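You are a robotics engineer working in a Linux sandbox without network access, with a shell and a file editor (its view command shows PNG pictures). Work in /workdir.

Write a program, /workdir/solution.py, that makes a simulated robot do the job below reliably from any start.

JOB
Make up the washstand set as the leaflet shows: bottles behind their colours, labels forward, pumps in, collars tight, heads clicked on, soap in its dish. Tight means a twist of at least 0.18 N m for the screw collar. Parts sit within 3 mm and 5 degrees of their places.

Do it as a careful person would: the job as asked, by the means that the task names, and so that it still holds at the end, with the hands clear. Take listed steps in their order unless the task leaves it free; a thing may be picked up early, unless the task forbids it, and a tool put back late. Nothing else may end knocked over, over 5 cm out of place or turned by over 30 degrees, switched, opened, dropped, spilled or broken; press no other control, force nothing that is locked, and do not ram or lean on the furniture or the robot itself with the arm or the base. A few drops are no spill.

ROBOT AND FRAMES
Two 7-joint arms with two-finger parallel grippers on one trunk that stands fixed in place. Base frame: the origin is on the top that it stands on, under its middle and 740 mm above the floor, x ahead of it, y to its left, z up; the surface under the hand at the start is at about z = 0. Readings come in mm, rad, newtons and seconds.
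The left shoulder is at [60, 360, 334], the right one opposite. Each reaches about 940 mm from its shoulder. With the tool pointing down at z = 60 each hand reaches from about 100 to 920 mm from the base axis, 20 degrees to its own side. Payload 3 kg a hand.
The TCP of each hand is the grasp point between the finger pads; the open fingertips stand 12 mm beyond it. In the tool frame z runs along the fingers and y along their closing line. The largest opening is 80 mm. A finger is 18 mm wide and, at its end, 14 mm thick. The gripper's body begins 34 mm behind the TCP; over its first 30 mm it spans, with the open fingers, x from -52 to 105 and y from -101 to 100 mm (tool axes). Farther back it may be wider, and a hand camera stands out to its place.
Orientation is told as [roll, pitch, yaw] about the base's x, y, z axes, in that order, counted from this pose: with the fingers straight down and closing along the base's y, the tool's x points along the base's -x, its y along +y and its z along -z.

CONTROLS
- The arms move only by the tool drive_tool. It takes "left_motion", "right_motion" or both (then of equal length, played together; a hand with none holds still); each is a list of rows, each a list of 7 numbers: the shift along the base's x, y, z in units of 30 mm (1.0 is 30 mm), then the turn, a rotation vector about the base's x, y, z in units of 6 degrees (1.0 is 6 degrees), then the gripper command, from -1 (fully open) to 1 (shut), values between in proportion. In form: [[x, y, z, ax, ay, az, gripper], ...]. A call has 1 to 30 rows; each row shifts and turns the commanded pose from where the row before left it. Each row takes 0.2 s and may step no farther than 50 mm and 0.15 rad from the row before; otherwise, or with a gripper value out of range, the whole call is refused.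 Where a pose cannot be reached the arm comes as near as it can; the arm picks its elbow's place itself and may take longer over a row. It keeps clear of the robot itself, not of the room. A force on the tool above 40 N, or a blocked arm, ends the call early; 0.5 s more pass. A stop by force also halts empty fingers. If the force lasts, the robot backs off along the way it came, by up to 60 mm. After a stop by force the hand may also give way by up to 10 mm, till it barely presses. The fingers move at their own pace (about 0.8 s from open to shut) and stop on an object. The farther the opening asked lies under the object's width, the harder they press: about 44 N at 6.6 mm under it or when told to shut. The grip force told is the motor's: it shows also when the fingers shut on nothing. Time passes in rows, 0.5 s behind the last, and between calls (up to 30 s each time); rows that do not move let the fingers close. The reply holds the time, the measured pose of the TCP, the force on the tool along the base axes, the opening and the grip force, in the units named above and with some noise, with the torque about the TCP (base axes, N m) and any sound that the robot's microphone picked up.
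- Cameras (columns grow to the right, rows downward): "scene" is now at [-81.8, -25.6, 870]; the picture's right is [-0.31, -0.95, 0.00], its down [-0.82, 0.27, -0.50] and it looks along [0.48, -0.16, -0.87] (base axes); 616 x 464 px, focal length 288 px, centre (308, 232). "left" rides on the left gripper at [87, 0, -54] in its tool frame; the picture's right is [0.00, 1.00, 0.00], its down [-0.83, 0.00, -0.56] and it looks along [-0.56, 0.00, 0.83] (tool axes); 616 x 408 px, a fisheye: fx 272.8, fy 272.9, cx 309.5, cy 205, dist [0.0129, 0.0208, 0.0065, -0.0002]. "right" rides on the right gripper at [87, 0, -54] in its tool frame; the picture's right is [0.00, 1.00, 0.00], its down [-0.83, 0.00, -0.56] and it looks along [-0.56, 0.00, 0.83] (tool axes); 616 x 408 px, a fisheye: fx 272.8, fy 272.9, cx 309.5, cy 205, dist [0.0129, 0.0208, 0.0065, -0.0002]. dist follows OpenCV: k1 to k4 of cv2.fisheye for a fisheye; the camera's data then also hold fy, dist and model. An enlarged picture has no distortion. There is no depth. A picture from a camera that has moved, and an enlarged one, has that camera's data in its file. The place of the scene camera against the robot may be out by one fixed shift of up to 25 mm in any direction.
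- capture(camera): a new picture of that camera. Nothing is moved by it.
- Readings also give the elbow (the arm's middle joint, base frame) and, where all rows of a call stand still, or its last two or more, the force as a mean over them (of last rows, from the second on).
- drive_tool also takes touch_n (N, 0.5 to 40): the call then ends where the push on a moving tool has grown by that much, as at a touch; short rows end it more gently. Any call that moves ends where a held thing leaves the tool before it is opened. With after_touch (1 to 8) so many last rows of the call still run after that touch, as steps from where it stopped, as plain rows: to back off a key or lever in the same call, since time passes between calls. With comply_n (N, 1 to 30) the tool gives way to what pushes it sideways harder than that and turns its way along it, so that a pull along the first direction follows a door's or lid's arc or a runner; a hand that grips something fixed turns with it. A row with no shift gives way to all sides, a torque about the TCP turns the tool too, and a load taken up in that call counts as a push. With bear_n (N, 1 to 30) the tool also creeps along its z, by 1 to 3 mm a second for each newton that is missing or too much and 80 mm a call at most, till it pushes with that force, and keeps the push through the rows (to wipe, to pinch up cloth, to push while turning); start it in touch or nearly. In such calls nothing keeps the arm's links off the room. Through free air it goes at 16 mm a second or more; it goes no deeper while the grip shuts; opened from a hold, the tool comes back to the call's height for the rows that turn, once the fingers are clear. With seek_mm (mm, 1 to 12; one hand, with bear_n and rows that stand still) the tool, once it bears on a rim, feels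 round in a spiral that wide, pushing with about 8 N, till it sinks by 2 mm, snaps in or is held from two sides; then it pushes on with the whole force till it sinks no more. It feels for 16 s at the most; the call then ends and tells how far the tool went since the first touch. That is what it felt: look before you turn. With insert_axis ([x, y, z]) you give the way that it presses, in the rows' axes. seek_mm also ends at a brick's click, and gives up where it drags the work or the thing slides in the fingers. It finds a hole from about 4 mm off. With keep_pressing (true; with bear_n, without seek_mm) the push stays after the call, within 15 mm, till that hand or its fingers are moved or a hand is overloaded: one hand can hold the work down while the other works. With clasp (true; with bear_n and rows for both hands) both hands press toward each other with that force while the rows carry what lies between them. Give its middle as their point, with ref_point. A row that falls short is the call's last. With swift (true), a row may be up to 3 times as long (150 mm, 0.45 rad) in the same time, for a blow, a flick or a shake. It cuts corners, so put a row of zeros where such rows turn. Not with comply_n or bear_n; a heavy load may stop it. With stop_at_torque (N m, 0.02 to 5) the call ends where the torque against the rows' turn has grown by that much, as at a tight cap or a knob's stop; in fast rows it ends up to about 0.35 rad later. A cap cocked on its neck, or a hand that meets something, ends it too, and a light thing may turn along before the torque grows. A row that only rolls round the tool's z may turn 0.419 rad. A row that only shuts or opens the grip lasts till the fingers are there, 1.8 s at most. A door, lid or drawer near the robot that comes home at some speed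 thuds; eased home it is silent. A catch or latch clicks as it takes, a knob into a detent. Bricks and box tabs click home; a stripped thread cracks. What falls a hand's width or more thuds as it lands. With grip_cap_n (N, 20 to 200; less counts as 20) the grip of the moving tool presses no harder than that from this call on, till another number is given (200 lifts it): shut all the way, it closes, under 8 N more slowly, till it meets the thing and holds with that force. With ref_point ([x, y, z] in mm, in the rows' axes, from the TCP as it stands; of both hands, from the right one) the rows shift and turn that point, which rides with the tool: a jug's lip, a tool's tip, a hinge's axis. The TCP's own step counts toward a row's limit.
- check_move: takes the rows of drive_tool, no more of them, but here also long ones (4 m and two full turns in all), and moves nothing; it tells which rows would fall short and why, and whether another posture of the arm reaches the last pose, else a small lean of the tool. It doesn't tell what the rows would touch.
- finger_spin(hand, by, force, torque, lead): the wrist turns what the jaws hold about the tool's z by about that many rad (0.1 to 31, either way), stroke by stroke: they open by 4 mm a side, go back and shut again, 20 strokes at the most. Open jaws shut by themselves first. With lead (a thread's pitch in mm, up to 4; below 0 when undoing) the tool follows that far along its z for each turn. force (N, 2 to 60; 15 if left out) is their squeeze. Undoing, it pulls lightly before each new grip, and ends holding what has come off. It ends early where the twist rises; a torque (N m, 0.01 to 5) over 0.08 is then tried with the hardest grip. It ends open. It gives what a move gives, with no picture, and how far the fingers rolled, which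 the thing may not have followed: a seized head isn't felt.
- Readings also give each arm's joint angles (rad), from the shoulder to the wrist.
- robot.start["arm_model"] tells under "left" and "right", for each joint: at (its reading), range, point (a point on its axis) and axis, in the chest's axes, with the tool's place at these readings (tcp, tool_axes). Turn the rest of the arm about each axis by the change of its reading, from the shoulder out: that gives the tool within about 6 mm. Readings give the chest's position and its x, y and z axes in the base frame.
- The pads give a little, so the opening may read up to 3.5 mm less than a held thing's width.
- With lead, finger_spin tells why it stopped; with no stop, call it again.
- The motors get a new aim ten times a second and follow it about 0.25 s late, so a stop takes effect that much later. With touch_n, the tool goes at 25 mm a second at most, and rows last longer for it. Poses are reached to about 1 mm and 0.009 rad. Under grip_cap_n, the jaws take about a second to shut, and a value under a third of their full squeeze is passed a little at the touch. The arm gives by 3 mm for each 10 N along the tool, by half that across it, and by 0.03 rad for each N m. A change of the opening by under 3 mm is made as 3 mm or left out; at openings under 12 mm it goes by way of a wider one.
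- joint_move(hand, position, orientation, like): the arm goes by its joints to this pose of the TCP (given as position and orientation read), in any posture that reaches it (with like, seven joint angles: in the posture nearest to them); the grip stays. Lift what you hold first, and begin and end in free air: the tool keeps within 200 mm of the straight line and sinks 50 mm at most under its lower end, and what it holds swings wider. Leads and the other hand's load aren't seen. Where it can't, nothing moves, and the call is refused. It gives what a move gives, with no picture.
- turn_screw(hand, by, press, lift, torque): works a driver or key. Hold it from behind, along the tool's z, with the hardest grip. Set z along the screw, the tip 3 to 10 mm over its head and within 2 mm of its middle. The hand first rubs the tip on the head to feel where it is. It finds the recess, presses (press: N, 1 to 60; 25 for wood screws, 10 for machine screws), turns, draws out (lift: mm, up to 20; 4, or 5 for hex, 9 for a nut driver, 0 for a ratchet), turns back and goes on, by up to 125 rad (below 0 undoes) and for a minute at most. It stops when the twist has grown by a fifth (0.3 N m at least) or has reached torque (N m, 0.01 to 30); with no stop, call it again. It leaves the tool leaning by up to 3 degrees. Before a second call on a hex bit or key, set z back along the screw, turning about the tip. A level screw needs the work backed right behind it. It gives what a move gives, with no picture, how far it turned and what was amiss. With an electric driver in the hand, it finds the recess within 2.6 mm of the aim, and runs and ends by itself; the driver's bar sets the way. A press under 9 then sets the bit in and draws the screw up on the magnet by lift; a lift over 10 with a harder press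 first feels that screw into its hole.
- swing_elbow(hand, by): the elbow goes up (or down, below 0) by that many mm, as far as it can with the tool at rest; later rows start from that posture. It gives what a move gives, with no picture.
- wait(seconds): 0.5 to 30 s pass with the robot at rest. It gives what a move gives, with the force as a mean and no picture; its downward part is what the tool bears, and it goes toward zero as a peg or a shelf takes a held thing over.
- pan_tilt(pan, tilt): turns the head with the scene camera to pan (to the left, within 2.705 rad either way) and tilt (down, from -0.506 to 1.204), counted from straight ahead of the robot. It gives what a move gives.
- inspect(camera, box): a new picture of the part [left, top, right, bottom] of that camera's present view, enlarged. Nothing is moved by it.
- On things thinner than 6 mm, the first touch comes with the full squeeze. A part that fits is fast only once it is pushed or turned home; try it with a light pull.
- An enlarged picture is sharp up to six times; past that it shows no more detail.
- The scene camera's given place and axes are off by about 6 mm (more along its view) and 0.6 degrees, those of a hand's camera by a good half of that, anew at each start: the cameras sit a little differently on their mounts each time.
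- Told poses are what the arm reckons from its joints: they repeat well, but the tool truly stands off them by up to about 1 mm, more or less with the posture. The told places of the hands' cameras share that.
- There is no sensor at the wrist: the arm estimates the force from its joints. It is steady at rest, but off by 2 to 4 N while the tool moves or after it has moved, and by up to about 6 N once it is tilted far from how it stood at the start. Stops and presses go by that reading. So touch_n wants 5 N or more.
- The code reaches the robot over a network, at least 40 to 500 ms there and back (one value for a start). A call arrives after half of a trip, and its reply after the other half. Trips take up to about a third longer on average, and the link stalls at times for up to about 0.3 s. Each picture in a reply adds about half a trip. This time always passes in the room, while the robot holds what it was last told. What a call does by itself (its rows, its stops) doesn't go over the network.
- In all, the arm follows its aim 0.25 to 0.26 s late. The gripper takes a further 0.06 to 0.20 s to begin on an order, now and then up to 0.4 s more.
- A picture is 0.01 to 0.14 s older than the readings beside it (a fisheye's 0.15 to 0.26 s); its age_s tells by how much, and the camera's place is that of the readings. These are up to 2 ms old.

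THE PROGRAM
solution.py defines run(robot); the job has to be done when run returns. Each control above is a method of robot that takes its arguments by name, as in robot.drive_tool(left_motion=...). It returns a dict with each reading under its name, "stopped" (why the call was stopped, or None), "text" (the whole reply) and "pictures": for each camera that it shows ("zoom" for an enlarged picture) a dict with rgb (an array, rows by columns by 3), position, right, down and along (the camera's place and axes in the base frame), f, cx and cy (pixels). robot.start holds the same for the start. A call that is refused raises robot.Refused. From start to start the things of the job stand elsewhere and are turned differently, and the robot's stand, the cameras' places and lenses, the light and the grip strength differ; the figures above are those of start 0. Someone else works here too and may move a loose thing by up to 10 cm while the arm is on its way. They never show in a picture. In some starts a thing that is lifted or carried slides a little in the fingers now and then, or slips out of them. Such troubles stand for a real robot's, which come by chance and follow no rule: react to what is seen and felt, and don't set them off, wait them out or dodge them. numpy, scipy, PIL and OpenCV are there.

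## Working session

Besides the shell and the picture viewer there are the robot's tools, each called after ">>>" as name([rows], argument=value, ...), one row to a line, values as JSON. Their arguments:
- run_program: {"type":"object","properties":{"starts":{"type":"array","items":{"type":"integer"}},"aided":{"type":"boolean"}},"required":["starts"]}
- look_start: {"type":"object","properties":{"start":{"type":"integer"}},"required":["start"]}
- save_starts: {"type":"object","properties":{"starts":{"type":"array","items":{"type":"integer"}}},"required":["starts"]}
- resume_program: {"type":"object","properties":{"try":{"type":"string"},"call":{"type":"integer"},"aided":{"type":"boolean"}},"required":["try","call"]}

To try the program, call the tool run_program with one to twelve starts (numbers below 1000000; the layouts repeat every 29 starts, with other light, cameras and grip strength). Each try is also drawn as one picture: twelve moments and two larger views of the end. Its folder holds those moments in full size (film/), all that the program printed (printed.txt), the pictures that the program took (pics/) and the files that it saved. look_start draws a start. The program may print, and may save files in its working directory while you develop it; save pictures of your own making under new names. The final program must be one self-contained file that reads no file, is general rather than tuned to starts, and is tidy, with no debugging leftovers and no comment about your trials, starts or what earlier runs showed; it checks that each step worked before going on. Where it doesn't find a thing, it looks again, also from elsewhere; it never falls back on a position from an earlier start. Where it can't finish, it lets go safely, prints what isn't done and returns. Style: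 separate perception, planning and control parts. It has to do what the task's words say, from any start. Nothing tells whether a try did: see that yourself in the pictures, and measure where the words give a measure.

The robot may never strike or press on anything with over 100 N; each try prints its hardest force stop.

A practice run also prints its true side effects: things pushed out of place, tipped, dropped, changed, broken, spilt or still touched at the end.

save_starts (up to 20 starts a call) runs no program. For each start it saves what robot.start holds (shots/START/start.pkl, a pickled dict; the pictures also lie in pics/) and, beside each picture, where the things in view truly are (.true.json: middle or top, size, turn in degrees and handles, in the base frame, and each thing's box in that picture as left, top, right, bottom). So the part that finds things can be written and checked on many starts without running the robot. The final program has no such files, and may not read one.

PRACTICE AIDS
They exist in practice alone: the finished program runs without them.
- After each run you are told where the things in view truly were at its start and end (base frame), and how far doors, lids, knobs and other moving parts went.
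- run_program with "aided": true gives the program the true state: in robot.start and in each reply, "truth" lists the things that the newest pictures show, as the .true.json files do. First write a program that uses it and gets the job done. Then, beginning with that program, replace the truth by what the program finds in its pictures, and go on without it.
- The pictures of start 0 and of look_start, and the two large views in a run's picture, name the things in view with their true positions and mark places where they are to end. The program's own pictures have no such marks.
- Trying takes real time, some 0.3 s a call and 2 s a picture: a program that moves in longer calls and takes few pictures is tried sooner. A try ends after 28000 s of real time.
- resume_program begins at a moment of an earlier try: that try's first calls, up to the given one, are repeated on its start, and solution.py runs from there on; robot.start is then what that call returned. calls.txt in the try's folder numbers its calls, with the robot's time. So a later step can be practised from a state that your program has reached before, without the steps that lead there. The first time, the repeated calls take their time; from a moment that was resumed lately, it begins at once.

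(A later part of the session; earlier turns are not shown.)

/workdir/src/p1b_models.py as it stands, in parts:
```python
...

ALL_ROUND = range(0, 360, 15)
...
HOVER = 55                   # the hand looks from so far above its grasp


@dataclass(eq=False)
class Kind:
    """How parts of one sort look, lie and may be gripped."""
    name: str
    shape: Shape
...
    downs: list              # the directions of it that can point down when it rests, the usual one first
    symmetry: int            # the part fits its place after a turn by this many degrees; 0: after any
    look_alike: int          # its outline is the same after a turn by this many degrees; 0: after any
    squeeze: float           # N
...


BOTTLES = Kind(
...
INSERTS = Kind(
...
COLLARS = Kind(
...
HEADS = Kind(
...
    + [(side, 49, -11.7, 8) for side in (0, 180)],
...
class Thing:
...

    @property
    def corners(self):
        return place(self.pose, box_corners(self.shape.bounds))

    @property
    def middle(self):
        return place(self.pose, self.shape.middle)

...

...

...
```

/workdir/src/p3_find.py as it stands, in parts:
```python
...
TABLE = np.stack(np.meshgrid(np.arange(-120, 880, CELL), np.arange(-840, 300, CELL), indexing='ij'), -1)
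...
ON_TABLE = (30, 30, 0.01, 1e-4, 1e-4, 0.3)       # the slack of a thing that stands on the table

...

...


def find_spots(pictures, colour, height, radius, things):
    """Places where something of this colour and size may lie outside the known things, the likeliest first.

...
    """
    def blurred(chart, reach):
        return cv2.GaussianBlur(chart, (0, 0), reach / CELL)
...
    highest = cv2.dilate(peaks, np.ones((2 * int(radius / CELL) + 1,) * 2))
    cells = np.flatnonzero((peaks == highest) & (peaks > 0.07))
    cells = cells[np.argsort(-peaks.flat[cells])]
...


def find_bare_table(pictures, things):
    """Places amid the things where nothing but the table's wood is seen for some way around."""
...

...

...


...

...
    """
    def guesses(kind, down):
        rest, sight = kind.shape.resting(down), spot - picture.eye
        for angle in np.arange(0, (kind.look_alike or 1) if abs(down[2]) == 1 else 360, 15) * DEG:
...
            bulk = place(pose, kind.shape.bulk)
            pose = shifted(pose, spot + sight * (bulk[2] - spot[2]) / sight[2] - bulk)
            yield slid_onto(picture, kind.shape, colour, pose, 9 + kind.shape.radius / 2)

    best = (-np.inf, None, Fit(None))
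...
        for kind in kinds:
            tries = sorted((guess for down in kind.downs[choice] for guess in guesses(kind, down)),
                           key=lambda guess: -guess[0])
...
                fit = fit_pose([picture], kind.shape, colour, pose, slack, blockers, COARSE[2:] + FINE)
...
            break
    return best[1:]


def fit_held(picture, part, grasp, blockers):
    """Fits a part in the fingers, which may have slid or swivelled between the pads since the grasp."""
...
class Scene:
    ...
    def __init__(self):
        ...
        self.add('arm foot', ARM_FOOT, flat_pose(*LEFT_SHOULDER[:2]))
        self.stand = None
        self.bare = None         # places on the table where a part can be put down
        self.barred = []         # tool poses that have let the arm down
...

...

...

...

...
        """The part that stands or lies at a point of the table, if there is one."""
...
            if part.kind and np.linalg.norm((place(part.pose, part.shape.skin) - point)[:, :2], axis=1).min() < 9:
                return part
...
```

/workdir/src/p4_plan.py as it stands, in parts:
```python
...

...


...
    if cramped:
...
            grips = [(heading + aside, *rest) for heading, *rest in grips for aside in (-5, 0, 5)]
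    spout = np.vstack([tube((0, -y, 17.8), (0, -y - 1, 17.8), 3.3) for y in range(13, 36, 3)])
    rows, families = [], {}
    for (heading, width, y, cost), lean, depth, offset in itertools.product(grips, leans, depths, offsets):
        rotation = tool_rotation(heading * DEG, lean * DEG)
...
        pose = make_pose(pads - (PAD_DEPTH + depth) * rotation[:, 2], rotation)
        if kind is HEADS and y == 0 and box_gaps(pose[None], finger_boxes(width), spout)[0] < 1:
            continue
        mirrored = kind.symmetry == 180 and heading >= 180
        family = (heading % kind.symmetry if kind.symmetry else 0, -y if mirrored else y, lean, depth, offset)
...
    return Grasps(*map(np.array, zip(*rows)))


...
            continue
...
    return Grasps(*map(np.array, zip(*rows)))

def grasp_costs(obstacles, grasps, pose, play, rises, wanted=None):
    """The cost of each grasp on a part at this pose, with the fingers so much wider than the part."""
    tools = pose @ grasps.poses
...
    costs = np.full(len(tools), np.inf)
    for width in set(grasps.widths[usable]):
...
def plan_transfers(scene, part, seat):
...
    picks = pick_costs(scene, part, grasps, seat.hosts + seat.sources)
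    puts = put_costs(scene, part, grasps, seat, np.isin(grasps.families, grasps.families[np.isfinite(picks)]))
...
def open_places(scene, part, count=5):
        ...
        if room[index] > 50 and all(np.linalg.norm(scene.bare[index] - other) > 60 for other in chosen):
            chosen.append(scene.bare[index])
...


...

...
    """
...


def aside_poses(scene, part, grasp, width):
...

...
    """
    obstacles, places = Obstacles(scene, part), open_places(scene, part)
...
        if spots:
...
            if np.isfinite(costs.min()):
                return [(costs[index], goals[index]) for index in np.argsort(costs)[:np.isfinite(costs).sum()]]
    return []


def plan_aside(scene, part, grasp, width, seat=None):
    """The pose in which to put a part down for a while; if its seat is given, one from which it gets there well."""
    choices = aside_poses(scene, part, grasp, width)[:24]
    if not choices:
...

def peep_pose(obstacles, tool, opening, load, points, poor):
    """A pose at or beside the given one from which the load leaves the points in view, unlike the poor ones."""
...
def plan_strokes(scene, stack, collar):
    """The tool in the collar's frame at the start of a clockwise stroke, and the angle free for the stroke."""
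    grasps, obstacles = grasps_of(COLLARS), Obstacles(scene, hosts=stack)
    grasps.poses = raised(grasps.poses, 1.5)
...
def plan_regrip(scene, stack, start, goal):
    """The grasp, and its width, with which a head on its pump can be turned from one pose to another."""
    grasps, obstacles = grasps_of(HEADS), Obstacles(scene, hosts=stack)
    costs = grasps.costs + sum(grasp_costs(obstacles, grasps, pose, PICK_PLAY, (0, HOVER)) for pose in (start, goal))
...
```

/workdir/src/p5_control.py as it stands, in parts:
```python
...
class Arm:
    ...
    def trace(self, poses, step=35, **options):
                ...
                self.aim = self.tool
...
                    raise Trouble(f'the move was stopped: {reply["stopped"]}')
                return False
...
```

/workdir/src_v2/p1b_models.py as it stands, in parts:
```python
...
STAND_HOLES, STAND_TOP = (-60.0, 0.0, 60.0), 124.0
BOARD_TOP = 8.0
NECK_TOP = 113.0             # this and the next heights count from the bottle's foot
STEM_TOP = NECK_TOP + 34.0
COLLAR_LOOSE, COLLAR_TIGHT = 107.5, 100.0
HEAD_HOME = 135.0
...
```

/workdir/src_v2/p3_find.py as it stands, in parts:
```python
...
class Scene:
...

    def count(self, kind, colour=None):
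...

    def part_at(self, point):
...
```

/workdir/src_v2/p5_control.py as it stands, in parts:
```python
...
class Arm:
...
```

View /workdir/tmp/v.png

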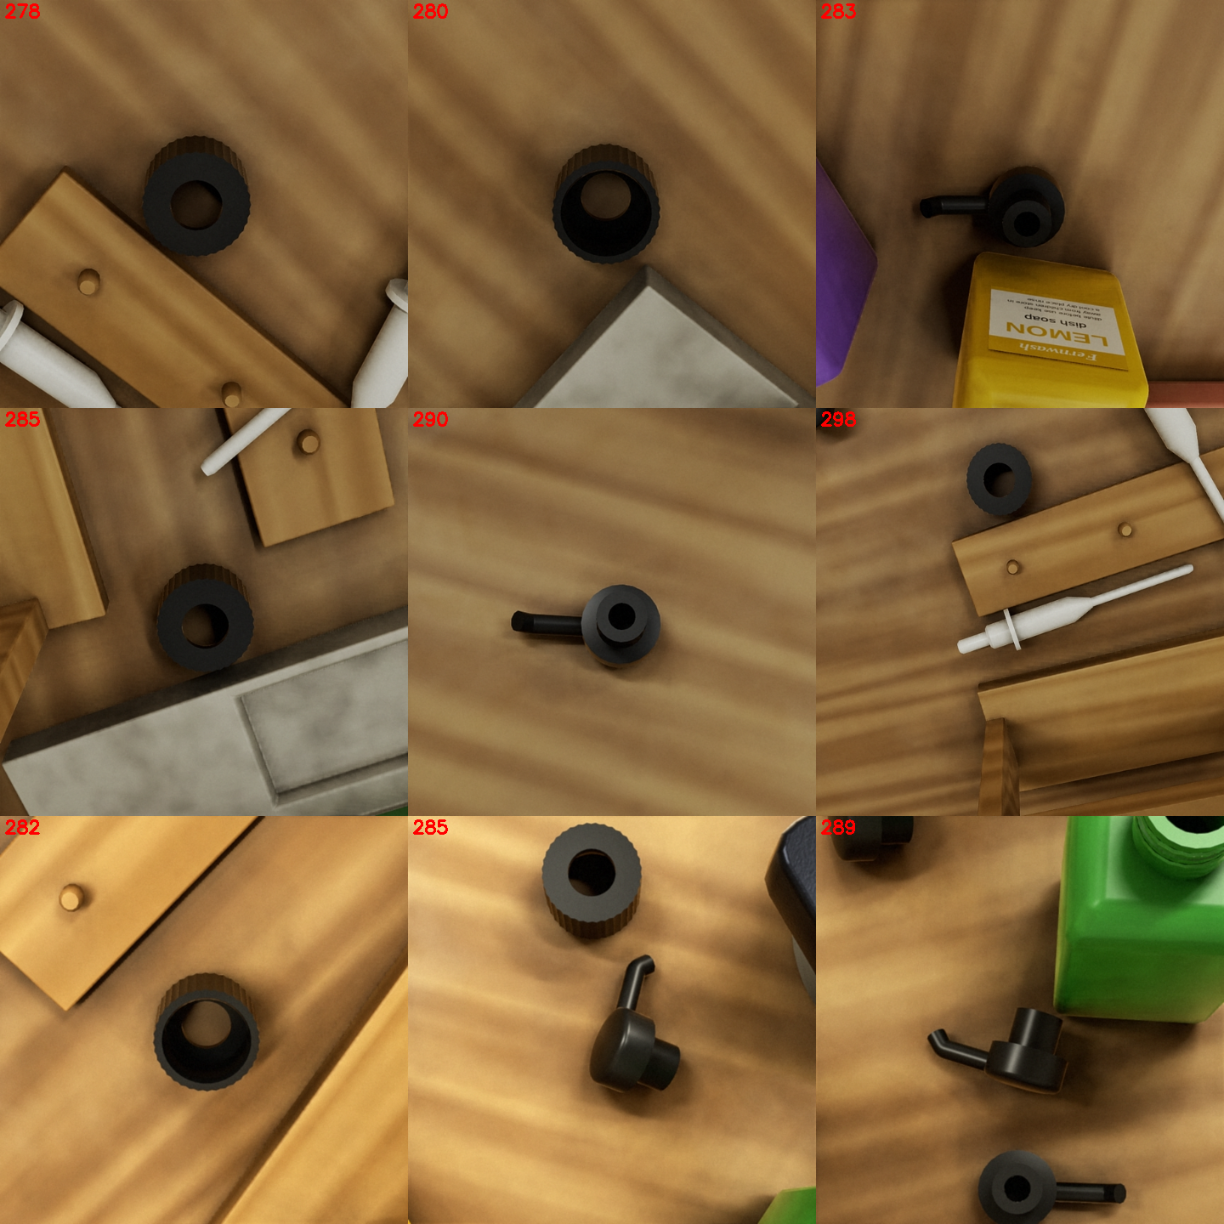

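```bash
cd /workdir; cat > tmp/e3.py <<'E'
exec(open('dev/ed.py').read())
edit('src/p1b_models.py',
('STEM_TOP = NECK_TOP + 34.0\n',''),
('BOARD_TOP = 8.0\n',''),
(('@dataclass(eq=False)\nclass Kind:','@dataclass(eq=False)\nclass Thing:'),
'''@dataclass(eq=False)
class Kind:
    """How parts of one sort look, lie and may be gripped."""
    name: str
    shape: Shape
    number: int              # of each colour
    grip_height: float       # of the pads' middle on the upright part
    tip_floor: float         # the fingertips stay above this height on it
    grips: list              # on it: the hand's heading (degrees), width, y of the pads' middle, cost
    holds: list              # on a fallen part: the pads' middle, their closing line, width
    downs: list              # the directions of it that can point down when it rests, the usual one first
    symmetry: int            # the part fits its place after a turn by this many degrees; 0: after any
    look_alike: int          # its outline is the same after a turn by this many degrees; 0: after any
    squeeze: float           # N
    rights: int = 0          # let go with a tilt of up to so many degrees, it falls onto its foot
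    bore: float = 0.0        # the radius of the opening in its foot
    leans: tuple = LEANS     # of the hand on the upright part
    lift: float = HOVER      # it is taken up straight by so many mm


BOTTLES = Kind(
    'bottle', BOTTLE, number=1, grip_height=82, tip_floor=72,
    grips=[(heading, 52, 0, 0) for heading in (0, 90, 180, 270)],
    holds=[(height * UP, line, 52) for height in (80, 50, 20) for line in np.eye(3)[:2]],
    downs=[-UP, (1, 0, 0)], symmetry=360, look_alike=90, squeeze=26, rights=5)
INSERTS = Kind(
    'pump', INSERT, number=3, grip_height=13.5, tip_floor=4.2,
    grips=[(heading, 14, 0, 0) for heading in ALL_ROUND],
    holds=[(17.5 * UP, (0, 1, 0), 14), (-19 * UP, (0, 1, 0), 15.6)],
    downs=[(1, 0, -0.09)], symmetry=0, look_alike=0, squeeze=24, leans=LEANS[:-1], lift=120)
COLLARS = Kind(
    'collar', COLLAR, number=3, grip_height=15, tip_floor=3.5,
    grips=[(heading, 32, 0, 0) for heading in ALL_ROUND],
    holds=[(12 * UP, line, 32) for line in ring(1, 0, 12)[:6]] + [(9.2 * UP, UP, 18.4)],
    downs=[-UP, UP, (1, 0, 0)], symmetry=0, look_alike=0, squeeze=22, rights=35, bore=13.3)
HEADS = Kind(
    'head', HEAD, number=3, grip_height=17, tip_floor=3.5,
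    grips=[(side + off, 25.4, 0, (off / 25) ** 2) for side in (90, 270) for off in range(-36, 37, 12)]
    + [(side, 49, -11.7, 8) for side in (0, 180)],
    holds=[((0, -11.7, 15), (0, 1, 0), 49), (17 * UP, (1, 0, 0), 25.4), (11.85 * UP, UP, 23.7)],
    downs=[-UP, UP] + [(side * x, -0.28, z) for side in (-1, 1) for x, z in ((0.96, 0), (0.88, -0.37))],
    symmetry=360, look_alike=360, squeeze=48, rights=15, bore=4.2)
SOAPS = Kind(
    'soap', SOAP, number=1, grip_height=20, tip_floor=11,
    grips=[(side, 62, y, abs(y) / 4) for side in (90, 270) for y in (-8, -4, 0, 4, 8)]
    + [(side, 40, 0, 0) for side in (0, 180)],
    holds=[(14 * UP, (1, 0, 0), 62), (11.9 * UP, UP, 23.8)],
    downs=[-UP, (0, 1, 0)], symmetry=180, look_alike=180, squeeze=20, rights=25, leans=(-25, -15, -6, -3) + LEANS)


'''),
('''@dataclass(eq=False)
class Kind:''','''ALL_ROUND = range(0, 360, 15)
LEANS = (-30, -20, -10, 0, 10, 20, 27, 34, 41, 48, 54)      # degrees; above 0 the camera's side of the hand rises
HOVER = 55                   # the hand looks from so far above its grasp


@dataclass(eq=False)
class Kind:'''))

edit('src/p3_find.py',
(('def find_spots(','def find_bare_table'),
'''def find_spots(pictures, colour, height, radius, things):
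    """Places where something of this colour and size may lie outside the known things, the likeliest first.

    It lies on the table or, unless it is as pale as that, on the caddy.
    """
    def blurred(chart, reach):
        return cv2.GaussianBlur(chart, (0, 0), reach / CELL)
    screens = [thing.screen for thing in things if thing.shape is not CADDY or colour == 'pale']
    own, wood = plan_views(pictures, (colour, 'wood'), height, screens)
    ground = np.maximum(wood, on_caddy(table_points(0), things).reshape(wood.shape), dtype=np.float32)
    peaks = (blurred(own, 0.55 * radius) - blurred(own, 2 * radius)) * ramp(blurred(ground, 3 * radius), 0.1, 0.6)
    highest = cv2.dilate(peaks, np.ones((2 * int(radius / CELL) + 1,) * 2))
    cells = np.flatnonzero((peaks == highest) & (peaks > 0.07))
    cells = cells[np.argsort(-peaks.flat[cells])]
    return table_points(height)[cells]


'''),
('''def find_spots(''','''def on_caddy(points, things):
    caddy = next(thing for thing in things if thing.shape is CADDY)
    return (abs(place(inverse(caddy.pose), points)[..., :2]) < CADDY.bounds[1, :2]).all(-1)


def find_spots('''),
(('def identify(','def fit_held'),
'''def bore_sign(picture, kind, pose):
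    """How strongly the rim round the opening in a part's foot is seen, if the part is upside down at this pose."""
    inside, rim = (read(picture.map('rgb'), picture.project(place(pose, ring(kind.bore + step, 0)))[None])[0].mean(1)
                   for step in (-1.8, 1.3))
    return np.median(abs(np.log((rim + 6) / (inside + 6))))


def identify(picture, kinds, colour, spot, level, blockers):
    """The kind and the fit that best explain what is seen at a spot, resting about at a level.

    The usual ways to rest are preferred. From above, only its bore tells that a part is upside down.
    """
    def guesses(kind, down):
        rest, sight = kind.shape.resting(down), spot - picture.eye
        for angle in np.arange(0, (kind.look_alike or 1) if abs(down[2]) == 1 else 360, 15) * DEG:
            pose = flat_pose(0, 0, level + 4 * (kind is HEADS and down[2] == -1), angle) @ rest
            bulk = place(pose, kind.shape.bulk)
            pose = shifted(pose, spot + sight * (bulk[2] - spot[2]) / sight[2] - bulk)
            yield slid_onto(picture, kind.shape, colour, pose, 9 + kind.shape.radius / 2)

    best = (-np.inf, None, Fit(None))
    for choice, count in ((np.s_[:1], 4), (np.s_[1:2], 4), (np.s_[2:], 8)):
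        for kind in kinds:
            tries = sorted((guess for down in kind.downs[choice] for guess in guesses(kind, down)),
                           key=lambda guess: -guess[0])
            for _, pose in tries[:count]:
                slack = resting_slack(kind, pose, 0.3 if kind is BOTTLES and not level else 3)
                fit = fit_pose([picture], kind.shape, colour, pose, slack, blockers, COARSE[2:] + FINE)
                merit = fit.score - 0.06 * bool(choice.start)
                if pose[2, 2] < -0.9:
                    merit += 0.25 if bore_sign(picture, kind, fit.pose) > BORE_SEEN and fit.sharp > 0.7 else -0.25
                best = max(best, (merit, kind, fit), key=lambda entry: entry[0])
        if best[0] > 0.75 and best[2].sharp > 0.85 and (choice.start or not best[1].bore):
            break
    return best[1:]


'''),
('''ON_TABLE = (30''','''BORE_SEEN = 0.25
ON_TABLE = (30'''),
('''        self.bare = None ''','''        self.stand = None
        self.bare = None '''),
('''    def count(self, kind, colour=None):
        return sum(thing.kind is kind and colour in (None, thing.colour) for thing in self.things)
''','''    def missing(self, kind, colour):
        """So many parts of a kind and colour are yet to be found."""
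        return kind.number - sum(thing.kind is kind and thing.colour == colour for thing in self.things)

    def add_part(self, kind, colour, pose):
        return self.add(f'{colour} bottle' if kind is BOTTLES else kind.name, kind.shape, pose, colour, kind)

    def holes(self):
        """The poses of pumps in the stand."""
        return [self.stand.pose @ flat_pose(x, 0, STAND_TOP) for x in STAND_HOLES]
'''))

edit('src/p4_plan.py',
(('def grasps_of(','def grasp_costs('),
'''def tip_drop(lean):
    """How far the fingertips reach below the pads' middle at a lean in degrees."""
    return 9 * np.cos(lean * DEG) + 9.5 * abs(np.sin(lean * DEG))


def grasps_of(kind, cramped=False):
    """The grasps on a standing part, or the wider choice for one that is hard to get at."""
    grips, leans, depths, offsets = kind.grips, kind.leans, (0,), (0,)
    if cramped:
        leans, depths, offsets = range(-32, 57, 3), (0, 4), (-7, 7)
        if not kind.look_alike:
            grips = [(heading + aside, *rest) for heading, *rest in grips for aside in (-5, 0, 5)]
    spout = np.vstack([tube((0, -y, 17.8), (0, -y - 1, 17.8), 3.3) for y in range(13, 36, 3)])
    rows, families = [], {}
    for (heading, width, y, cost), lean, depth, offset in itertools.product(grips, leans, depths, offsets):
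        rotation = tool_rotation(heading * DEG, lean * DEG)
        pads = (0, y, max(kind.grip_height, kind.tip_floor + tip_drop(lean))) + offset * turn(2, heading * DEG)[:, 0]
        pose = make_pose(pads - (PAD_DEPTH + depth) * rotation[:, 2], rotation)
        if kind is HEADS and y == 0 and box_gaps(pose[None], finger_boxes(width), spout)[0] < 1:
            continue
        mirrored = kind.symmetry == 180 and heading >= 180
        family = (heading % kind.symmetry if kind.symmetry else 0, -y if mirrored else y, lean, depth, offset)
        rows.append((pose, width, families.setdefault(family, len(families)), cost + (lean / 18) ** 2 + depth / 2))
    return Grasps(*map(np.array, zip(*rows)))


def fallen_grasps(part):
    """The grasps on a part that has fallen over, with the fingers closing on the level and clear of its floor."""
    axis, rows = part.pose[:3, 2], []
    for point, line, width in part.kind.holds:
        across = part.pose[:3, :3] @ line
        if abs(across[2]) > 0.72:
            continue
        if abs(axis[2]) < 0.7 and not line[2]:
            across = np.cross(axis, UP)
        for side, lean in itertools.product((0, np.pi), range(-35, 56, 5)):
            rotation, pads = tool_rotation(np.arctan2(-across[0], across[1]) + side, lean * DEG), place(part.pose, point)
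            pads[2] = max(pads[2], max(part.floor, 0) + 0.5 + tip_drop(lean))
            tool = make_pose(pads - PAD_DEPTH * rotation[:, 2], rotation)
            rows.append((inverse(part.pose) @ tool, width, 0, (lean / 30) ** 2))
    return Grasps(*map(np.array, zip(*rows)))


'''),
('''    usable = (abs(tools[:, 2, 1]) < 0.3) & (tools[:, 2, 2] < -0.1) & (True if wanted is None else wanted)
''','''    usable = np.full(len(tools), True) if wanted is None else wanted
'''),
('''    """The ways to take a part straight to its seat, one for each family of grasps."""
    grasps = grasps_of(part.kind, part.upright)
''','''    """The ways to take an upright part straight to its seat, one for each family of grasps."""
    grasps = grasps_of(part.kind)
'''),
('''            chosen.append(scene.bare[index])
    return chosen[:count]''','''            chosen.append(scene.bare[index])
    return [(*spot, 0) for spot in chosen[:count]]'''),
(('def aside_poses(','def peep_pose'),
'''def ways_to_rest(part, grasp, width):
    """(cost, pose) for the ways in which the table lets a part be put down with this grasp, the best first.

    Best is upright, or so nearly that the part falls onto its foot; next, on its side.
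    """
    fingers, rests = grasp[:3, 2], []
    for cost, down, spare in ((0, -UP, part.kind.rights), (25, unit(fingers * (1, 1, 0)), 15), (50, UP, 0)):
        for miss in range(0, spare + 1, 5) if down @ fingers > -0.5 and down.any() else ():
            below = down + np.tan(miss * DEG) * unit(fingers - (fingers @ down) * down)
            rest = part.shape.resting(unit(below))
            tool = (rest @ grasp)[None]
            fall = max(0, -table_gaps(tool, finger_boxes(width))[0])
            if unit(below) @ fingers > 0.45 and fall < 4 and table_gaps(tool, HAND_BOXES)[0] + fall > 4:
                rests.append((cost + miss / 3 + fall, raised(rest, fall)))
    return rests


def aside_poses(scene, part, grasp, width):
    """(cost, pose) for where a part held by this grasp can be let go: in the open, or a pump in its stand.

    A part that has to lie is laid with its top toward the arm, since it is then easily stood up.
    """
    obstacles, places = Obstacles(scene, part), open_places(scene, part)
    for cost, rest in ways_to_rest(part, grasp, width):
        spots = places
        if part.kind is INSERTS and tilt_of(rest) < DEG:
            spots = [(hole - rest)[:3, 3] for hole in scene.holes() if not scene.part_at(hole[:3, 3], part)]
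        if spots:
            goals = np.array([flat_pose(*spot, yaw * DEG) @ rest for spot in spots for yaw in ALL_ROUND[::2]])
            costs = obstacles.costs(goals @ grasp, min(80, width + PUT_PLAY), (0, part.kind.lift))
            costs += cost + np.repeat(np.arange(len(spots)), len(goals) // len(spots))
            costs += 3 * (goals[:, :3, 2] * turn(2, azimuth_of(goals[:, :3, 3]))[:, :, 0]).sum(1)
            if np.isfinite(costs.min()):
                return [(costs[index], goals[index]) for index in np.argsort(costs)[:np.isfinite(costs).sum()]]
    return []


def plan_aside(scene, part, grasp, width, seat=None):
    """The pose in which to put a part down for a while; if its seat is given, one from which it gets there well."""
    choices = aside_poses(scene, part, grasp, width)[:24]
    if not choices:
        raise Trouble(f'there is no place to put the {part.name} down')
    if seat is None or part.kind is INSERTS or not part.front_known or tilt_of(choices[0][1]) > 20 * DEG:
        return choices[0][1]
    grasps, later, moved = grasps_of(part.kind), copy.copy(scene), copy.copy(part)
    later.things = scene.others(part) + [moved]
    puts = put_costs(scene, part, grasps, seat)
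    wanted = np.isin(grasps.families, grasps.families[np.isfinite(puts)])

    def onward(choice):
        cost, pose = choice
        moved.pose = flat_pose(*pose[:2, 3], 0, yaw_of(pose))
        pairs = best_pairs(grasps, pick_costs(later, moved, grasps, [], wanted), puts)
        return cost + (pairs[0][0] if pairs else 99)
    return min(choices, key=onward)[1]


def hemmed_in(scene, caddy):
    """The small loose parts that will be much harder to grip once the bottles stand in the caddy with their pumps."""
    def cost(state, part):
        grasps = grasps_of(part.kind) if part.upright else fallen_grasps(part)
        return (pick_costs(state, part, grasps, []) + grasps.costs).min()
    later = copy.copy(scene)
    later.things = scene.others(*scene.loose(BOTTLES), *scene.loose(INSERTS))
    for x, (shape, height) in itertools.product(POCKET_X, ((BOTTLE, 0), (INSERT, NECK_TOP))):
        later.add('', shape, caddy.pose @ flat_pose(x, POCKET_Y, POCKET_FLOOR + height))
    return [part for kind in (COLLARS, HEADS, SOAPS) for part in scene.loose(kind)
            if np.linalg.norm(part.middle - caddy.middle) < 240 and cost(later, part) >= max(12, cost(scene, part) + 2)]


def plan_rescue(scene, part, hosts):
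    """The best ways, if there are any, to take a part such that it can be put down in the open, upright if it can."""
    plans = []
    for cramped in (False, True):
        if cramped and (any(plan.cost < 2 * DETOUR + 10 for plan in plans) or part.pose[2, 3] > 100):
            break
        grasps = grasps_of(part.kind, cramped) if part.upright else fallen_grasps(part)
        leans = np.arccos(-grasps.poses[:, 2, 2]) / DEG * part.upright
        costs = pick_costs(scene, part, grasps, hosts, cramped=cramped) + grasps.costs + np.maximum(leans - 40, 0) / 4
        choices = [(costs[index] + rest[0], index) for index in np.argsort(costs)[:min(150, np.isfinite(costs).sum())]
                   for rest in ways_to_rest(part, grasps.poses[index], grasps.widths[index])[:1]]
        for hope, index in sorted(choices)[:25]:
            grasp, width = grasps.poses[index], grasps.widths[index]
            for cost, _ in aside_poses(scene, part, grasp, width)[:1]:
                plans.append(Transfer(costs[index] + cost * (not part.upright) + DETOUR + 10 * cramped,
                                      part, grasp, grasp, width, False, cramped))
            if plans and plans[-1].cramped == cramped and plans[-1].cost < hope + DETOUR + 10 * cramped + 20:
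                break
    return plans


'''),
('grasps_of(COLLARS, True)','grasps_of(COLLARS)'),('grasps_of(HEADS, True)','grasps_of(HEADS)'))

edit('src/p3_find.py',
('''    def part_at(self, point):
        """The part that stands or lies at a point of the table, if there is one."""
        for part in self.things:
''','''    def part_at(self, point, *left_out):
        """The part that stands or lies at a point of the table, if there is one."""
        for part in self.others(*left_out):
'''))
edit('src/p1b_models.py',
('''    @property
    def upright(self):''','''    @property
    def floor(self):
        return place(self.pose, np.vstack(self.shape.pieces))[:, 2].min()

    @property
    def upright(self):'''))
edit('src/p5_control.py',
("""                if 'force on the tool changed' not in reply['stopped'] and 'torque' not in reply['stopped']:
""","""                if ('force on the tool' if 'touch_n' in options else 'torque grew') not in reply['stopped']:
"""))
E
python3 tmp/e3.py; grep -n "def unit" -A3 src/p1_shapes.py; grep -n "def ring" -A4 src/p1_shapes.py; grep -h "stopped in" runs/028_start1/dbg.txt | head -2; python3 - <<'E'
import pickle,collections,re
c=collections.Counter()
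for s in (1,4,8):
    for n,k,r in pickle.load(open(f'/workdir/runs/028_start{s}/log.pkl','rb')):
        if isinstance(r,dict) and r.get('stopped'): c[re.sub(r'[\d.]+','N',r['stopped'])[:110],tuple(x for x in k if x!='right_motion')]+=1
for k,v in c.items(): print(v,k)
E
```

```text
91:def unit(vectors):
92-    return vectors / np.maximum(np.linalg.norm(vectors, axis=-1, keepdims=True), 1e-12)
93-
94-
137:def ring(radius, z, count=36):
138-    angles = np.linspace(0, 2 * np.pi, count, endpoint=False)
139-    return np.stack([radius * np.cos(angles), radius * np.sin(angles), np.full(count, z)], 1)
140-
141-
86 ('stopped in row N (right hand): the force on the tool changed by as much as was asked; the commanded pose now l', ('touch_n',))
30 ('stopped in row N (right hand): the torque grew by the amount asked; the commanded pose is now the measured one', ('stop_at_torque',))
1 ('stopped in row N (right hand): the force on the tool passed its limit at N N (the readings are from after the ', ('touch_n',))
```

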